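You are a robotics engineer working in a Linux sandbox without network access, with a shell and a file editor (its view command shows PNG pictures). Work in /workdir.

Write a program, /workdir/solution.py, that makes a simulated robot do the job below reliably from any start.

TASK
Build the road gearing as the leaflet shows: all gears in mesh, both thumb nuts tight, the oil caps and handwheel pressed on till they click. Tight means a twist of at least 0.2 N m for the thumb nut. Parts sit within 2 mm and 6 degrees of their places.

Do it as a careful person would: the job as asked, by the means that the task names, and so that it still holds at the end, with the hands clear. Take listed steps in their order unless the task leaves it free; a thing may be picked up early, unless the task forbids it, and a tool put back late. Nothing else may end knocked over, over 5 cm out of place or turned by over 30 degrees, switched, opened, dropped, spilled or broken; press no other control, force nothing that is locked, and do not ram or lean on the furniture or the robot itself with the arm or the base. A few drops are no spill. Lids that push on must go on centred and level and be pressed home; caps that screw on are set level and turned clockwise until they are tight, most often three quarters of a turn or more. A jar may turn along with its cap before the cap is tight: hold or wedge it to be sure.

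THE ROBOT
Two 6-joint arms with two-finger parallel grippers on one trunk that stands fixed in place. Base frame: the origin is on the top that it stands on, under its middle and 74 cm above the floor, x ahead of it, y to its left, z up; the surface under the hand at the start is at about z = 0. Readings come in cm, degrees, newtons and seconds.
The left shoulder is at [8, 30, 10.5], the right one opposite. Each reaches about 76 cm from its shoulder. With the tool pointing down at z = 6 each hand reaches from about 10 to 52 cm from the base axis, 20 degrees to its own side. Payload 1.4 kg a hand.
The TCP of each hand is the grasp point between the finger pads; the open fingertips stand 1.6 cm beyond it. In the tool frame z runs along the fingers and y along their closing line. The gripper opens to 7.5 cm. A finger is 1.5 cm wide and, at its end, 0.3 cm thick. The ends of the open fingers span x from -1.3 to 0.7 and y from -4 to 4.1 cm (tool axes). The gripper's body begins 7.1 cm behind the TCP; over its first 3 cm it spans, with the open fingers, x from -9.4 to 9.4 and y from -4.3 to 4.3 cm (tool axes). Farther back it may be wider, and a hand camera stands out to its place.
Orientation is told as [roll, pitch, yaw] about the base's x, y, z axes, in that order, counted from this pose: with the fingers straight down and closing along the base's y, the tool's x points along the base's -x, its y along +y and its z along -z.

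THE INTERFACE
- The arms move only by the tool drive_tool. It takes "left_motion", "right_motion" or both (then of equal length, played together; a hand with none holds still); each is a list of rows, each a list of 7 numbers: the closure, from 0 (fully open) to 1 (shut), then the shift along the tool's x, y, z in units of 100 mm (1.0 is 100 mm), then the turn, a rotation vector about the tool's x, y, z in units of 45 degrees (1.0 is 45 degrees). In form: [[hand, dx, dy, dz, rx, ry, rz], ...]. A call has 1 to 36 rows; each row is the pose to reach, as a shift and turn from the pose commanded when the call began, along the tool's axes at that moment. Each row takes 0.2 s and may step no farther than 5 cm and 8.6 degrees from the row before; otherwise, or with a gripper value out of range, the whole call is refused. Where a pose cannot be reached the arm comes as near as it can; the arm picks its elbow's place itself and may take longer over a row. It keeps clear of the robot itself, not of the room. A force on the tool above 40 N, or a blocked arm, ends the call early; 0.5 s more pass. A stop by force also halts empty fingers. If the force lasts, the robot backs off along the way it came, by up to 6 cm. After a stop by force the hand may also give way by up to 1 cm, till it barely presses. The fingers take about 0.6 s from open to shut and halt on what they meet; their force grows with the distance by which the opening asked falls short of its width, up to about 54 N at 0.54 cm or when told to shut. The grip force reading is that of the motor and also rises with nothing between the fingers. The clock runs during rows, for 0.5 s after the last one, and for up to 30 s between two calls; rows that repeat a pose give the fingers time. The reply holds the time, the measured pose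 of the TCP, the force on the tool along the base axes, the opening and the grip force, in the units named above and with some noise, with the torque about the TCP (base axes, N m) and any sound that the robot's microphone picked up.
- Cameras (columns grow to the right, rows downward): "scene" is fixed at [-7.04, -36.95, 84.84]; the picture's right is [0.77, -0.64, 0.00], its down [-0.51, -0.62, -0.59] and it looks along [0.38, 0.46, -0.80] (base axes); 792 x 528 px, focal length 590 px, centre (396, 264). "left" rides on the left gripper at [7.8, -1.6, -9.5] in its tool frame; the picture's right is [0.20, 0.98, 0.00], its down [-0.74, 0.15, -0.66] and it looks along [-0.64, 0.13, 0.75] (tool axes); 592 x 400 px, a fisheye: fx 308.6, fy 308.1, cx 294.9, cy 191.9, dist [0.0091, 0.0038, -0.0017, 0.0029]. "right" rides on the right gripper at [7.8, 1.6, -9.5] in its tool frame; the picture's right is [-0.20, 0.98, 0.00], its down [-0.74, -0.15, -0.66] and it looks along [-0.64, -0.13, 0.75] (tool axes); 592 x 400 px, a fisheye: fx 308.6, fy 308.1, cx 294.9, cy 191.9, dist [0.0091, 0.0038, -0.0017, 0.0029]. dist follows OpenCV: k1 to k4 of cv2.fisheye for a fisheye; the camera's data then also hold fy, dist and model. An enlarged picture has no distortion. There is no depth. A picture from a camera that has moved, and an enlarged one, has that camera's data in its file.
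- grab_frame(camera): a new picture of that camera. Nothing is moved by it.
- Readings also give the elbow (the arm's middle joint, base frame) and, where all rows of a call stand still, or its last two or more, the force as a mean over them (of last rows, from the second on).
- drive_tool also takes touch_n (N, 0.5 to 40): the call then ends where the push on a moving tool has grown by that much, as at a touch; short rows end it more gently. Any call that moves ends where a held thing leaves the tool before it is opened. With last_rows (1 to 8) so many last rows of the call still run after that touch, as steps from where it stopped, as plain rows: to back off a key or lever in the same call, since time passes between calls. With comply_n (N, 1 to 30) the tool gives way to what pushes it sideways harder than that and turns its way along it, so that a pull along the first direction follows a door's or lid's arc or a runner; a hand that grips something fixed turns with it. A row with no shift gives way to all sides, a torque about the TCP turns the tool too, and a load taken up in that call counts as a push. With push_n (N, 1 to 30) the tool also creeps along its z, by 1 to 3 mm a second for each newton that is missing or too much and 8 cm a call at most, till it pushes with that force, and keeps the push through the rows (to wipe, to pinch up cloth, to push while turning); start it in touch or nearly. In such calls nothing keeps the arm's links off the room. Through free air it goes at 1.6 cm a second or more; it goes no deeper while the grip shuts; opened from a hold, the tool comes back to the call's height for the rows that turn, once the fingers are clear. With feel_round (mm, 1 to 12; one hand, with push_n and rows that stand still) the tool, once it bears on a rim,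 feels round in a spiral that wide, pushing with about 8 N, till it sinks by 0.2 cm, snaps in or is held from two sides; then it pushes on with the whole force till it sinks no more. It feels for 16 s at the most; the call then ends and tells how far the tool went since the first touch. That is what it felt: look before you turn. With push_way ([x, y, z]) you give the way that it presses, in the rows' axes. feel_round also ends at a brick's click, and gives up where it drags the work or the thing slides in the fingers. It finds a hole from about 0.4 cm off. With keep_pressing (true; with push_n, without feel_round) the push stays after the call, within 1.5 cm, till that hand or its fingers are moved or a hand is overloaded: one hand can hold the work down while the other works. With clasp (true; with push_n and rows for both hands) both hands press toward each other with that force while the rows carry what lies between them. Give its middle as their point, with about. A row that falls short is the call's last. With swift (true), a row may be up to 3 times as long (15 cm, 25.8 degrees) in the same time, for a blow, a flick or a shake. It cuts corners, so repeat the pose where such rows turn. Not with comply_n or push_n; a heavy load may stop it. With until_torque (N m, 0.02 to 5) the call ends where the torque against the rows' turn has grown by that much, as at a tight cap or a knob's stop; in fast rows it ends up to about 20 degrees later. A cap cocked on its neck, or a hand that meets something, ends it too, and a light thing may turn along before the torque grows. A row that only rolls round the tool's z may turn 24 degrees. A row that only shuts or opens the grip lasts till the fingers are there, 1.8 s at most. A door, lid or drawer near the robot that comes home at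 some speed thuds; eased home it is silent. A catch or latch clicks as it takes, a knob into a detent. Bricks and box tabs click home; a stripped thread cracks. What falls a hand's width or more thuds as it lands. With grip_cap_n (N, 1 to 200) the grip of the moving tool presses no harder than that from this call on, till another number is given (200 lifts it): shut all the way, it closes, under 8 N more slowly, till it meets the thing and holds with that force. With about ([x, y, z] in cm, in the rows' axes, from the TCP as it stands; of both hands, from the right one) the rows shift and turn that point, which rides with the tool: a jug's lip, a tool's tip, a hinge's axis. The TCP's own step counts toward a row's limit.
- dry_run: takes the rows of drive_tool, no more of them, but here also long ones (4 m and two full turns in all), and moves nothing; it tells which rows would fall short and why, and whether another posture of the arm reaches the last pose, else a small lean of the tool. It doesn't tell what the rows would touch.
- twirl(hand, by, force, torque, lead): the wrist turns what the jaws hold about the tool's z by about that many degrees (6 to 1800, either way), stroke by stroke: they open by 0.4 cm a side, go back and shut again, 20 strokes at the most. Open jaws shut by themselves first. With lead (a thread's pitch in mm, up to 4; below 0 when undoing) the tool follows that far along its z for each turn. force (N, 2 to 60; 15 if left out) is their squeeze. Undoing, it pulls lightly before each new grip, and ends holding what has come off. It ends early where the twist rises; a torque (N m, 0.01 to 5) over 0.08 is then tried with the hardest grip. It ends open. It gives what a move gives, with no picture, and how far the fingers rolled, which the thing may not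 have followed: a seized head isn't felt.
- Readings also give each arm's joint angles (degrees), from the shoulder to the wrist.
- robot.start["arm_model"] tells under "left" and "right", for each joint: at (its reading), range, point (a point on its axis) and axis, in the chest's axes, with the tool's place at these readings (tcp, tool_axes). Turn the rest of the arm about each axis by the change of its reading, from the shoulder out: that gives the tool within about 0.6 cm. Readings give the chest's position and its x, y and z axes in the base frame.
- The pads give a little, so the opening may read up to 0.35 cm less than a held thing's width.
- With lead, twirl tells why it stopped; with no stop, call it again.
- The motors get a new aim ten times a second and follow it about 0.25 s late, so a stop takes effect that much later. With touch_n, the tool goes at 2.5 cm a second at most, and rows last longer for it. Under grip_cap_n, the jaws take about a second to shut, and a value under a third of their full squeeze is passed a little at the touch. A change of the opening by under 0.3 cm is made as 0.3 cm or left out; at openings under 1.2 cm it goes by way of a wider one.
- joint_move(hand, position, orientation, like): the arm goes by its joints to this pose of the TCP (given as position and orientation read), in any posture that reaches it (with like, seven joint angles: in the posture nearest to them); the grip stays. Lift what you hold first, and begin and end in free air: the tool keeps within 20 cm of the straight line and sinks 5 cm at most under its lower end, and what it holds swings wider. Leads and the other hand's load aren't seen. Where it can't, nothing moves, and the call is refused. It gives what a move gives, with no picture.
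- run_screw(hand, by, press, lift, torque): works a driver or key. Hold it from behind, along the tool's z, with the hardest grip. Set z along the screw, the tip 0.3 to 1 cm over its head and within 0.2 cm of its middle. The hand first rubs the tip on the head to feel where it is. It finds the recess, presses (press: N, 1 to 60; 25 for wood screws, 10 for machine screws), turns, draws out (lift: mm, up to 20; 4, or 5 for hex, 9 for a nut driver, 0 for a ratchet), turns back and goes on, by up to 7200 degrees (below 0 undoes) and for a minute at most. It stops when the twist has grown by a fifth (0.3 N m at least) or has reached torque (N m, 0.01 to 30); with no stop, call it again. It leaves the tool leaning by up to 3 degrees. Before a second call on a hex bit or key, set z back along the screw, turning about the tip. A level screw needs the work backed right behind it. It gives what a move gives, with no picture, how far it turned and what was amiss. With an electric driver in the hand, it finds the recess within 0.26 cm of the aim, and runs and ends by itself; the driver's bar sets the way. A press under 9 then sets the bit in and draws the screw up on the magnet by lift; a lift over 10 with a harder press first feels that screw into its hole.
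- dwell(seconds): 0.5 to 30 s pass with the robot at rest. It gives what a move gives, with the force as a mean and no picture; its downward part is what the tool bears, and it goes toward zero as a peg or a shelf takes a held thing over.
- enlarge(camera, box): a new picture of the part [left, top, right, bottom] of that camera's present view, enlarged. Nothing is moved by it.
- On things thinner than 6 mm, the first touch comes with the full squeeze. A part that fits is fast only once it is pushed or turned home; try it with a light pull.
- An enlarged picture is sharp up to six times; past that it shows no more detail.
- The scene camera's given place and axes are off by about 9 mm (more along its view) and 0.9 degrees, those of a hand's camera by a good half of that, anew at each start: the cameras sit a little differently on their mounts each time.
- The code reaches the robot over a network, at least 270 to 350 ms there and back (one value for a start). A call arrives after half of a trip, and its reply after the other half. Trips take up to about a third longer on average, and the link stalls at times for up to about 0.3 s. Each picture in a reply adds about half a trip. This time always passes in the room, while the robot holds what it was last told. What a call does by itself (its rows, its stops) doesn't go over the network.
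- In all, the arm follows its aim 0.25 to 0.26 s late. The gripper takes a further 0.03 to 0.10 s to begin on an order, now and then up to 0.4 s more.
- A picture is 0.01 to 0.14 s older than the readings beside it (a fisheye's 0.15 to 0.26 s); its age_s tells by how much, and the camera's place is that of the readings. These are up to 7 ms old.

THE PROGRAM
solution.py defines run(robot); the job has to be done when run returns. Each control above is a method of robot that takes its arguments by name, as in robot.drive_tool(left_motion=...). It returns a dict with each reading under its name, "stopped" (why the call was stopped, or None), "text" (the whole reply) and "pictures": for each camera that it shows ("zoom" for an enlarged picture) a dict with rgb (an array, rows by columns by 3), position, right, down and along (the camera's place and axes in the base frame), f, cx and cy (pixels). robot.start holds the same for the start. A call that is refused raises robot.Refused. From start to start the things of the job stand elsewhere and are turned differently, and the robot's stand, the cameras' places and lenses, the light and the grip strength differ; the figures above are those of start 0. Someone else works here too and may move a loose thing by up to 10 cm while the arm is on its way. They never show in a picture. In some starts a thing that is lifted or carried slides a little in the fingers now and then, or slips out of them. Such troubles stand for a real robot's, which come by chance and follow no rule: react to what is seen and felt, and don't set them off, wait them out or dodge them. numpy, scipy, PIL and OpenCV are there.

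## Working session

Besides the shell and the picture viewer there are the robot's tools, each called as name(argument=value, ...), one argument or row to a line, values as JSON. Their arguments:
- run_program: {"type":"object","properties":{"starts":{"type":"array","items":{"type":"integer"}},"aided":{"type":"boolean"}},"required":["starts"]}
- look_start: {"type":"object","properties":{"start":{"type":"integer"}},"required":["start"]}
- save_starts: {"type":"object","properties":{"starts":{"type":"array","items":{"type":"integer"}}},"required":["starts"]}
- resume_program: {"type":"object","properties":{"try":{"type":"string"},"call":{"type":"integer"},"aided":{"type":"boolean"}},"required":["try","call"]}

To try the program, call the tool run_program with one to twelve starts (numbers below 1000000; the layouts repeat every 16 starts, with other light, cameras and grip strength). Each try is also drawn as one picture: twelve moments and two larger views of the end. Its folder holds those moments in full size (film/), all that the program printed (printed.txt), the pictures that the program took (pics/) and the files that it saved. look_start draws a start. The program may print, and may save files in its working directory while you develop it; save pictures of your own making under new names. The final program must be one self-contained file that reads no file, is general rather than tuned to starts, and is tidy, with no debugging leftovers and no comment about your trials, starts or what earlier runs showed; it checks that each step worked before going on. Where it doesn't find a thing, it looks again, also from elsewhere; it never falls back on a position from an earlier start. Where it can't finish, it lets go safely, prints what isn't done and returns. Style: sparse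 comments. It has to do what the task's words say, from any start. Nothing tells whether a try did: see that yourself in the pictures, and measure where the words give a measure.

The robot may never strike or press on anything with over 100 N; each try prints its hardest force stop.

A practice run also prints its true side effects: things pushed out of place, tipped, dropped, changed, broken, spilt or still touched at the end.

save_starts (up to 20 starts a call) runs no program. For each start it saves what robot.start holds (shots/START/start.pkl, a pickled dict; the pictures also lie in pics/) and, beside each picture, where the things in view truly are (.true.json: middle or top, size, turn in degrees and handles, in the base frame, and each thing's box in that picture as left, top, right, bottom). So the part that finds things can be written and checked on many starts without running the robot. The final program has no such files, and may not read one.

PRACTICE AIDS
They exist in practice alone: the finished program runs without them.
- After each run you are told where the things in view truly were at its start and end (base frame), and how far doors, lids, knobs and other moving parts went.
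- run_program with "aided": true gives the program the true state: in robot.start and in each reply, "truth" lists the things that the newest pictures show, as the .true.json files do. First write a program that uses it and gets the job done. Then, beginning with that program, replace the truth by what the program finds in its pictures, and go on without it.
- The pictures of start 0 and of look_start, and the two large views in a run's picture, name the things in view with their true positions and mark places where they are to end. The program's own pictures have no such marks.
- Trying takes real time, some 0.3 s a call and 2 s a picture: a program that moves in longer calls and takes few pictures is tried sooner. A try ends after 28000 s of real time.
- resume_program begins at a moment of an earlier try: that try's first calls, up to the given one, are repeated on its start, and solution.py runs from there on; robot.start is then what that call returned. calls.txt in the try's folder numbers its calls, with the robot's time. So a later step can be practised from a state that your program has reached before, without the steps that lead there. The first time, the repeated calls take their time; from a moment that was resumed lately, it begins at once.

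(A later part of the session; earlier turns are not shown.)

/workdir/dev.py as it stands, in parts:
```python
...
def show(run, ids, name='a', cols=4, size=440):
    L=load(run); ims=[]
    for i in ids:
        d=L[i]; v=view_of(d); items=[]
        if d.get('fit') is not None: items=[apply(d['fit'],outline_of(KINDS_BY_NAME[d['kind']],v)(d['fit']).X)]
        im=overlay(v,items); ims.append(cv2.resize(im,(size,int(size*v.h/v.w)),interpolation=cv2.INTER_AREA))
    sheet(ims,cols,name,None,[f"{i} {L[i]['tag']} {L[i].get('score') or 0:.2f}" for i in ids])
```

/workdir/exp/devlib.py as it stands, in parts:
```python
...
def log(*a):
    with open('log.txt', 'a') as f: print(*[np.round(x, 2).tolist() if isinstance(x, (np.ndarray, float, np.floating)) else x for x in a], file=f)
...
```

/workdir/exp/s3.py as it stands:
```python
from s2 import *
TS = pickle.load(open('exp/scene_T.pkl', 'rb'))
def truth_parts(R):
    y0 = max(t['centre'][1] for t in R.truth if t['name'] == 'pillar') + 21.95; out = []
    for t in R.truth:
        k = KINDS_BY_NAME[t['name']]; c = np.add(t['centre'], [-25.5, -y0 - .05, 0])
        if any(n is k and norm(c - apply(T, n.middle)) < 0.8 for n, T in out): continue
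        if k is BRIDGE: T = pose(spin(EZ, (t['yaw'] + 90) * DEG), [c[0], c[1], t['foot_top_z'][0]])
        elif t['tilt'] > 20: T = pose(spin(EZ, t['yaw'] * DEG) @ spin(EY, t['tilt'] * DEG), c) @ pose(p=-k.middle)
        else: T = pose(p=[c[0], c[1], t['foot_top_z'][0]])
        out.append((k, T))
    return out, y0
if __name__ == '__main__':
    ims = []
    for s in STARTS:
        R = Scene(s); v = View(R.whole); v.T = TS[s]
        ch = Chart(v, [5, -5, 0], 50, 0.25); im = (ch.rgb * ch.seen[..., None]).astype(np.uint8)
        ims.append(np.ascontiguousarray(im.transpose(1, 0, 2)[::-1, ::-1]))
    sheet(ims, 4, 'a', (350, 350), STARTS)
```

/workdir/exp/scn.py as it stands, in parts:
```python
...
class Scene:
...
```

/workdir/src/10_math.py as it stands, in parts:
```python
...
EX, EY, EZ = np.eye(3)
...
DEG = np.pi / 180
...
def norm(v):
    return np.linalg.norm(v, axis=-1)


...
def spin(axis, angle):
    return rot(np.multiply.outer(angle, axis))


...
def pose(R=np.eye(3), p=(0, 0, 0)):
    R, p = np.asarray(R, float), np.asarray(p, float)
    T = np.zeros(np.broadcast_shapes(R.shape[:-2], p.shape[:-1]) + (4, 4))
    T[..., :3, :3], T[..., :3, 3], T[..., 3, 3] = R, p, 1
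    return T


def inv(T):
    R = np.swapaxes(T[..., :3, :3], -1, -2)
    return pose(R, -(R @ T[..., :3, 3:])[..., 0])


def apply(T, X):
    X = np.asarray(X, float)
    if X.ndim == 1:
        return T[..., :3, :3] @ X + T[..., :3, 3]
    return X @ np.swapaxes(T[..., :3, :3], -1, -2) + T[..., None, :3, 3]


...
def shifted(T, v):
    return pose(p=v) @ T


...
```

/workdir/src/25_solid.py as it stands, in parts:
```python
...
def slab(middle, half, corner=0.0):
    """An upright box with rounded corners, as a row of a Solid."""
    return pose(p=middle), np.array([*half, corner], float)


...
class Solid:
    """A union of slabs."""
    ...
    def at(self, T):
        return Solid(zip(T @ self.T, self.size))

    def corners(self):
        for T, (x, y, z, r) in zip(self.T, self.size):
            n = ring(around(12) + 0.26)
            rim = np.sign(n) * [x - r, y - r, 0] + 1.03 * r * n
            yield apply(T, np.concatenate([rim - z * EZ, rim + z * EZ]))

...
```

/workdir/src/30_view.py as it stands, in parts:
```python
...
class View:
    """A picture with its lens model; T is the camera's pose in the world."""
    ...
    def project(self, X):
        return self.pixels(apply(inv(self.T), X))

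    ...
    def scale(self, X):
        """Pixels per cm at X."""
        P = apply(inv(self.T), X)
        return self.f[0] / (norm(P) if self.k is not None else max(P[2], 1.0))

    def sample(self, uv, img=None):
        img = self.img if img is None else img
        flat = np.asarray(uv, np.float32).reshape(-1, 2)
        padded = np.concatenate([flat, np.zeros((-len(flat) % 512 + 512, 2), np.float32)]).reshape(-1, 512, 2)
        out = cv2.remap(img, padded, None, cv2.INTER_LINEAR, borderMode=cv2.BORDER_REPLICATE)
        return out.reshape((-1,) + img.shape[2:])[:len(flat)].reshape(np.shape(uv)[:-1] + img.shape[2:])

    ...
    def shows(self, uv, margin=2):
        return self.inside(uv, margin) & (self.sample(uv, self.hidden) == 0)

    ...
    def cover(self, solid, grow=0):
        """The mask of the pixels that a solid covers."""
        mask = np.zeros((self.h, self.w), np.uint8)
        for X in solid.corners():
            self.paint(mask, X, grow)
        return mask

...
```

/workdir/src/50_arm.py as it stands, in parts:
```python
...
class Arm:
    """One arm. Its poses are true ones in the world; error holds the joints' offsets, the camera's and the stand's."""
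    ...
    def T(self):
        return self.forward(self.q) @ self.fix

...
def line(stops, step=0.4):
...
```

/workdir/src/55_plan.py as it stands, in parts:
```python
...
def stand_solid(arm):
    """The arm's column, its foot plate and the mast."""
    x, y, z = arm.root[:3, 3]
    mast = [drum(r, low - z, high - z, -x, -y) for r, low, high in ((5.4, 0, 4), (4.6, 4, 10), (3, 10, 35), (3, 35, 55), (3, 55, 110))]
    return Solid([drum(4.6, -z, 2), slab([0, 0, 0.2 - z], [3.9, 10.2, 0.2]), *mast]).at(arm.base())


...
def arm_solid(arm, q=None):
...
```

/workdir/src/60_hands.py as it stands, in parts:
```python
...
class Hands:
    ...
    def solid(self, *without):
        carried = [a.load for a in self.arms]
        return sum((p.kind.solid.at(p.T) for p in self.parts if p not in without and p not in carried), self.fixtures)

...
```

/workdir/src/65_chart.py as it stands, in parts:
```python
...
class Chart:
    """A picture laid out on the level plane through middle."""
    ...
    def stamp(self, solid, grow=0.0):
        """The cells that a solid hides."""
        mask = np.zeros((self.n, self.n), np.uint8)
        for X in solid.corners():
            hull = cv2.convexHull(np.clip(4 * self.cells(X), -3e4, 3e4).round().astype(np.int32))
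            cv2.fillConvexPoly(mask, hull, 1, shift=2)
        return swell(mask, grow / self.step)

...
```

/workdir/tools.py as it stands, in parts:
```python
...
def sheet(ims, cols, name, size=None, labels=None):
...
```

View /workdir/v/a.png

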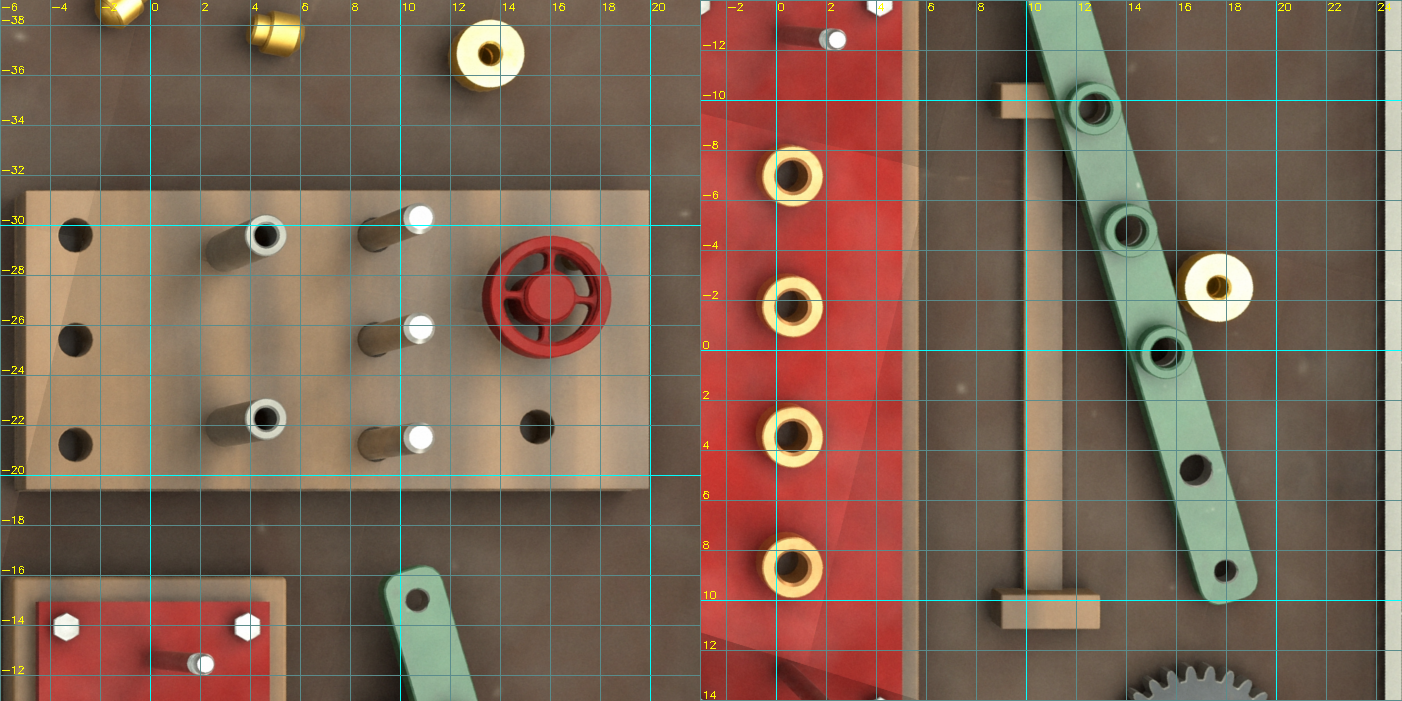

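```bash
cd /workdir
cat > exp/s5.py <<'EOF'
from s3 import *
import matplotlib
EOF
./py -c "import matplotlib; print(matplotlib.__version__)" 2>&1 | tail -1
cat > exp/s5.py <<'EOF'
from s3 import *
def tints(rgb, usable, blur):
    c = np.log(rgb + 10) @ np.array([[1/3, 1, 0], [1/3, -1, 1], [1/3, 0, -1]], np.float32)
    base = np.median(c[usable], 0)
    for width in (0.3, 0.2):
        w = np.float32(usable & (norm((c - base) * [0.5, 1.5, 1.5]) < width))[..., None]
        base = (cv2.GaussianBlur(c * w, (0, 0), blur) + 0.02 * np.median(c[w[..., 0] > 0], 0)) / (cv2.GaussianBlur(w, (0, 0), blur)[..., None] + 0.02)
    return c - base, base
data = {}
for s in STARTS:
    R = Scene(s); v = View(R.whole); v.T = TS[s]; parts, y0 = truth_parts(R)
    arms = [Arm(R, h) for h in ('left', 'right')]
    for a, q in zip(arms, R.Q): a.station = pose(p=[-25.5, -y0, 0]); v.hidden |= v.cover(arm_solid(a, q) + stand_solid(a))
    ch = Chart(v, [5, -5, 0], 50, 0.2)
    use = ch.seen & (ch.P[..., 0] > -30) & (ch.P[..., 0] < 23)
    t, base = tints(ch.rgb, use, 30)
    items = [(k.name, k.solid.at(T)) for k, T in parts] + [('block', Solid([slab([7.5, -25.4, 1.9], [12, 5.5, .1])])), ('plate', Solid([slab([0, 0, 2.5], [4, 14, .1])])), ('paper', Solid([slab([26.5, 0, 3], [.5, 18, .1])])), ('rest', Solid([slab([11, .4, .2], [.6, 9, .1])]))]
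    allm = np.zeros_like(ch.seen)
    for n, so in items:
        m = ch.stamp(so, -0.2) & ch.seen; allm |= ch.stamp(so, 2.5)
        if m.sum() > 5: data.setdefault(n, []).append((s, t[m][::max(1, m.sum() // 150)]))
    data.setdefault('table', []).append((s, t[use & ~allm][::200]))
    print(s, 'base', np.median(base[use], 0))
ims = []
for n, L in data.items():
    im = np.zeros((200, 440, 3), np.uint8); X = np.concatenate([x for _, x in L])
    for k, (i, j) in enumerate(((1, 2), (2, 0))):
        o = np.array([110 + 220 * k, 130]); cv2.line(im, (o[0] - 100, o[1]), (o[0] + 100, o[1]), (70, 70, 70)); cv2.line(im, (o[0], 0), (o[0], 200), (70, 70, 70))
        for g in (-.5, .5, 1): cv2.line(im, (int(o[0] + 80 * g), 0), (int(o[0] + 80 * g), 200), (35, 35, 35)); cv2.line(im, (o[0] - 100, int(o[1] - 80 * g)), (o[0] + 100, int(o[1] - 80 * g)), (35, 35, 35))
        p = (o + 80 * X[:, [i, j]] * [1, -1]).astype(int).clip(0, [439, 199]); im[p[:, 1], p[:, 0]] = (255, 255, 255)
    ims.append(im); print(n, np.percentile(X, [10, 50, 90], axis=0).T.round(2).tolist())
sheet(ims, 3, 'a', None, list(data))
EOF
timeout 300 ./py exp/s5.py
```

```text
ModuleNotFoundError: No module named 'matplotlib'
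0 base [4.32 0.2  0.13]
1 base [4.41 0.16 0.15]
2 base [4.54 0.17 0.15]
3 base [4.46 0.17 0.14]
4 base [4.44 0.14 0.08]
5 base [4.34 0.13 0.12]
6 base [4.39 0.21 0.17]
7 base [4.48 0.26 0.19]
10 base [4.41 0.19 0.13]
11 base [4.49 0.13 0.12]
14 base [4.49 0.12 0.1 ]
15 base [4.44 0.18 0.13]
stub axle [[-0.45, -0.15, 0.82], [-0.13, 0.0, 0.07], [-0.11, 0.03, 0.13]]
pinion shaft [[-0.51, 0.04, 0.85], [-0.13, 0.01, 0.14], [-0.03, 0.27, 0.75]]
short spacer [[-0.99, 0.08, 0.84], [-0.05, 0.13, 0.37], [0.09, 0.22, 0.56]]
tall spacer [[-0.88, -0.22, 0.78], [-0.06, 0.14, 0.36], [0.05, 0.26, 0.57]]
double gear [[-0.25, 0.85, 1.09], [-0.18, -0.15, -0.1], [-0.13, -0.08, -0.03]]
final drive gear [[-0.48, 0.17, 0.32], [-0.2, -0.18, -0.07], [-0.14, -0.12, -0.04]]
bearing bridge [[-0.62, 0.5, 0.64], [-0.4, -0.33, -0.26], [-0.03, -0.0, 0.11]]
pillar [[-0.57, -0.28, 0.51], [-0.14, -0.06, 0.01], [-0.09, -0.02, 0.06]]
thumb nut [[-0.5, 0.74, 1.02], [-0.17, -0.06, 0.13], [0.08, 0.41, 0.71]]
oil cap [[-0.46, 0.27, 0.86], [-0.12, 0.01, 0.11], [0.16, 0.43, 0.7]]
block [[-0.32, 0.18, 0.36], [-0.04, 0.0, 0.09], [-0.04, 0.02, 0.08]]
plate [[-0.16, 0.02, 0.2], [0.28, 0.69, 0.85], [-0.1, -0.07, 0.18]]
paper [[-0.33, 0.28, 0.85], [-0.17, -0.08, 0.13], [-0.07, -0.05, -0.01]]
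rest [[-0.67, 0.42, 0.61], [-0.4, -0.3, -0.02], [-0.02, 0.02, 0.16]]
table [[-0.08, 0.0, 0.07], [-0.03, -0.0, 0.03], [-0.02, -0.0, 0.02]]
handwheel [[-1.32, -0.46, -0.07], [0.23, 0.74, 1.17], [-0.1, -0.05, 0.03]]
```

View /workdir/v/a.png

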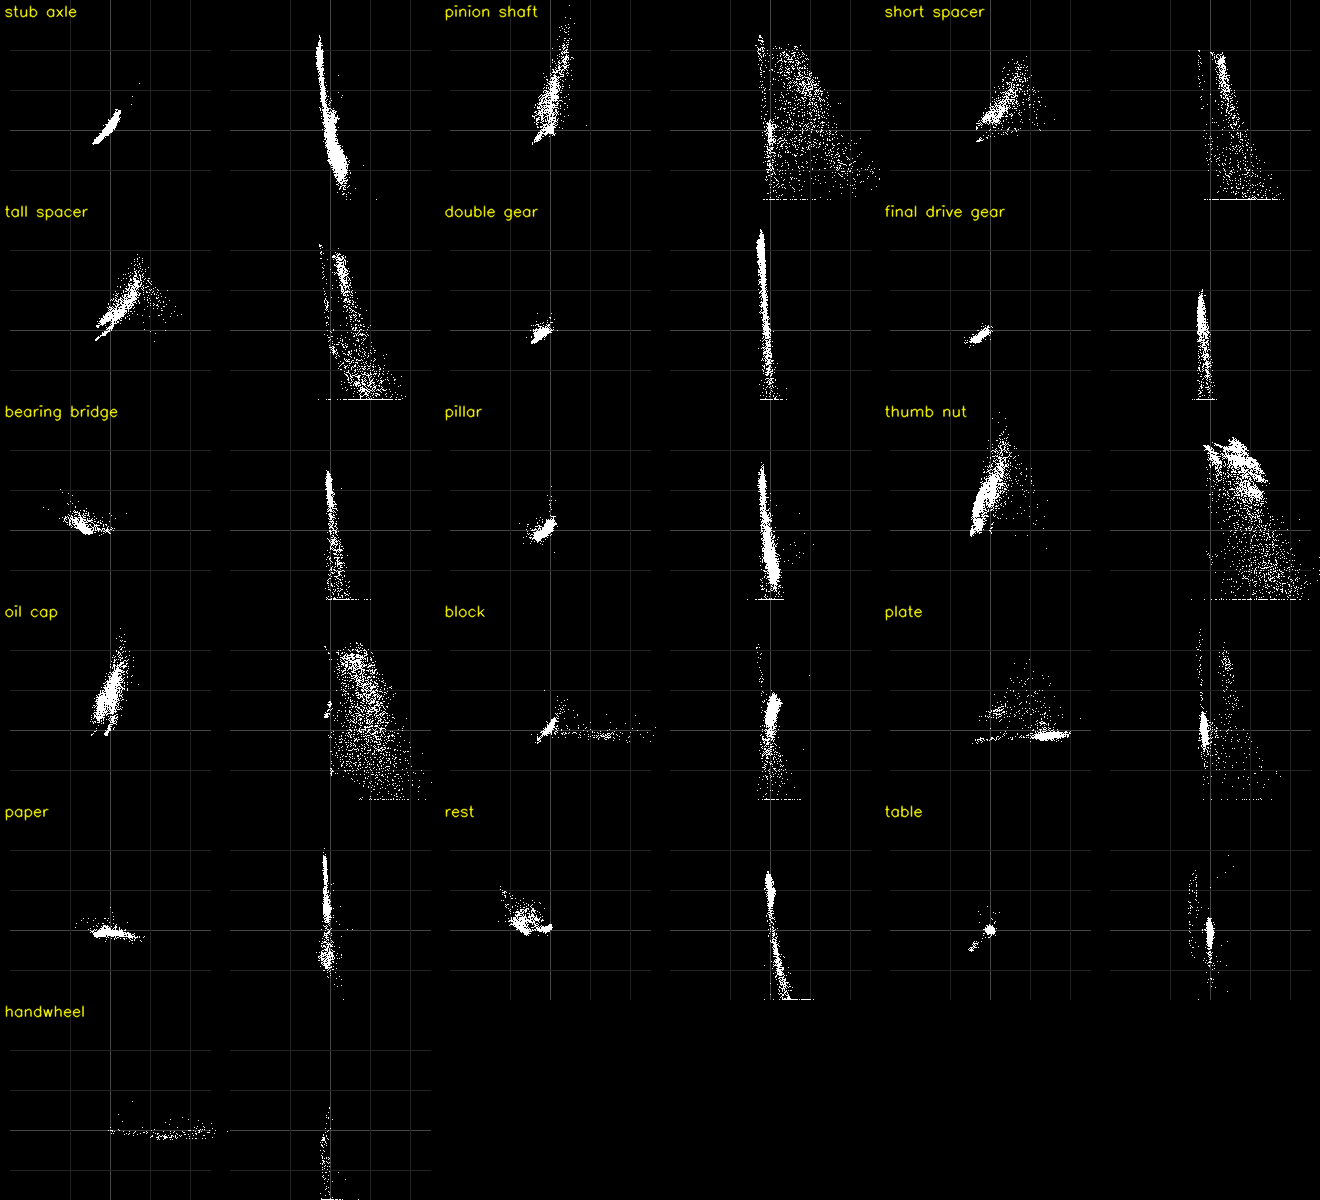

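```bash
cd /workdir && cat > src/65_chart.py <<'EOF'
EOF
rm src/65_chart.py; cat > src/57_chart.py <<'EOF'
# ---------------------------------------------------------------- charts of the table

def ramp(x, level, width):
    return np.clip((x - level) / width + 0.5, 0, 1)


def swell(mask, cells):
    size = 2 * int(round(abs(cells))) + 1
    shape = cv2.getStructuringElement(cv2.MORPH_ELLIPSE, (size, size))
    return (cv2.dilate if cells > 0 else cv2.erode)(np.uint8(mask), shape) > 0


class Chart:
    """A picture laid out on the level plane through middle."""

    def __init__(self, view, middle, half, step):
        marks = np.arange(-int(half / step), int(half / step) + 1) * step
        self.view, self.middle, self.step, self.n = view, np.array(middle, float), step, len(marks)
        self.P = self.middle + np.stack([*np.meshgrid(marks, marks), np.zeros((self.n, self.n))], -1)
        uv, blur = view.project(self.P), 0.35 * step * view.scale(self.middle)
        self.seen = view.shows(uv) & (apply(inv(view.T), self.P)[..., 2] > 1)
        self.rgb = view.sample(uv, cv2.GaussianBlur(view.img, (0, 0), max(blur, 0.4)))
        self.shows = {}

    def sort_colours(self, plain):
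        """Tells the materials by their colour against the table's, which most of the plain cells show."""
        c = np.log(self.rgb + 10) @ np.float32([[1 / 3, 1, 0], [1 / 3, -1, 1], [1 / 3, 0, -1]])
        plain = plain & self.seen if (plain & self.seen).sum() > 50 else np.ones_like(plain)
        base = usual = np.median(c[plain], 0)
        for width in (0.25, 0.15):
            weight = np.float32(plain & (norm((c - base) * [0.5, 1.5, 1.5]) < width))[..., None]
            small = cv2.resize(np.dstack([c * weight, weight]), None, fx=0.25, fy=0.25, interpolation=cv2.INTER_AREA)
            sums = cv2.resize(cv2.GaussianBlur(small, (0, 0), 1.5 / self.step), (self.n, self.n))
            base = (sums[..., :3] + 0.01 * usual) / (sums[..., 3:] + 0.01)
        light, a, b = np.moveaxis(c - base, -1, 0)
        red, green = ramp(a - 0.6 * b, 0.28, 0.1), ramp(-a, 0.25, 0.06) * ramp(-b, -0.25, 0.1)
        neutral = ramp(-np.hypot(a, b), -0.1, 0.05)
        self.shows = dict(red=red, green=green, yellow=np.maximum(ramp(b, 0.15, 0.08) * (1 - red), ramp(light, 0.7, 0.1) * ramp(b, 0, 0.04)),
                          grey=ramp(-0.8 * a - 0.6 * b, 0.11, 0.05) * (1 - green), wood=ramp(light, 0.15, 0.08) * ramp(-np.hypot(a, b), -0.13, 0.05),
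                          bare=neutral * ramp(-np.abs(light + 0.05), -0.25, 0.15))
        return self

    def stamp(self, solid, grow=0.0):
        """The cells that a solid hides."""
        mask, eye = np.zeros((self.n, self.n), np.uint8), self.view.T[:3, 3]
        for X in solid.corners():
            X = eye + (X - eye) * (self.middle[2] - eye[2]) / np.minimum(X[:, 2:] - eye[2], -2.0)
            cells = np.clip(4 * (X - self.P[0, 0])[:, :2] / self.step, -3e4, 3e4)
            cv2.fillConvexPoly(mask, cv2.convexHull(cells.round().astype(np.int32)), 1, shift=2)
        return swell(mask, grow / self.step)

    def scan(self, layers, turns):
        """Slides layers of (solid, evidence) over the chart in each of the turns. Gives the best area of evidence and its pose."""
        best = -np.inf, None
        for T in shifted(turns, self.middle * [1, 1, 0]):
            total = sum(cv2.filter2D(np.float32(evidence * self.seen), -1, np.float32(self.stamp(solid.at(T))), borderType=cv2.BORDER_CONSTANT)
                        for solid, evidence in layers) * self.step ** 2
            if total.max() > best[0]:
                best = total.max(), shifted(T, self.P.reshape(-1, 3)[total.argmax()] - self.middle)
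        return best


def yaws(step, last=180, first=0):
    return pose(spin(EZ, np.arange(first, last, step) * DEG))


EOF
cat > exp/s6.py <<'EOF'
from s3 import *
ims = []
for s in (0, 5, 7, 10, 11, 15):
    R = Scene(s); v = View(R.whole); v.T = TS[s]; parts, y0 = truth_parts(R)
    arms = [Arm(R, h) for h in ('left', 'right')]
    for a, q in zip(arms, R.Q): a.station = pose(p=[-25.5, -y0, 0]); v.hidden |= v.cover(arm_solid(a, q) + stand_solid(a))
    ch = Chart(v, [5, -5, 0], 48, 0.2); ch.sort_colours((ch.P[..., 0] > -30) & (ch.P[..., 0] < 23))
    col = dict(red=(255, 0, 0), green=(0, 255, 0), yellow=(255, 255, 0), grey=(120, 160, 255), wood=(200, 120, 60), bare=(50, 50, 50))
    im = sum(ch.shows[k][..., None] * np.array(c) for k, c in col.items()).clip(0, 255); im[~ch.seen] = (60, 0, 60)
    ims.append(np.ascontiguousarray(im.astype(np.uint8).transpose(1, 0, 2)[::-1, ::-1]))
sheet(ims, 3, 'a')
EOF
timeout 300 ./py exp/s6.py
```

```text
(no output)
```

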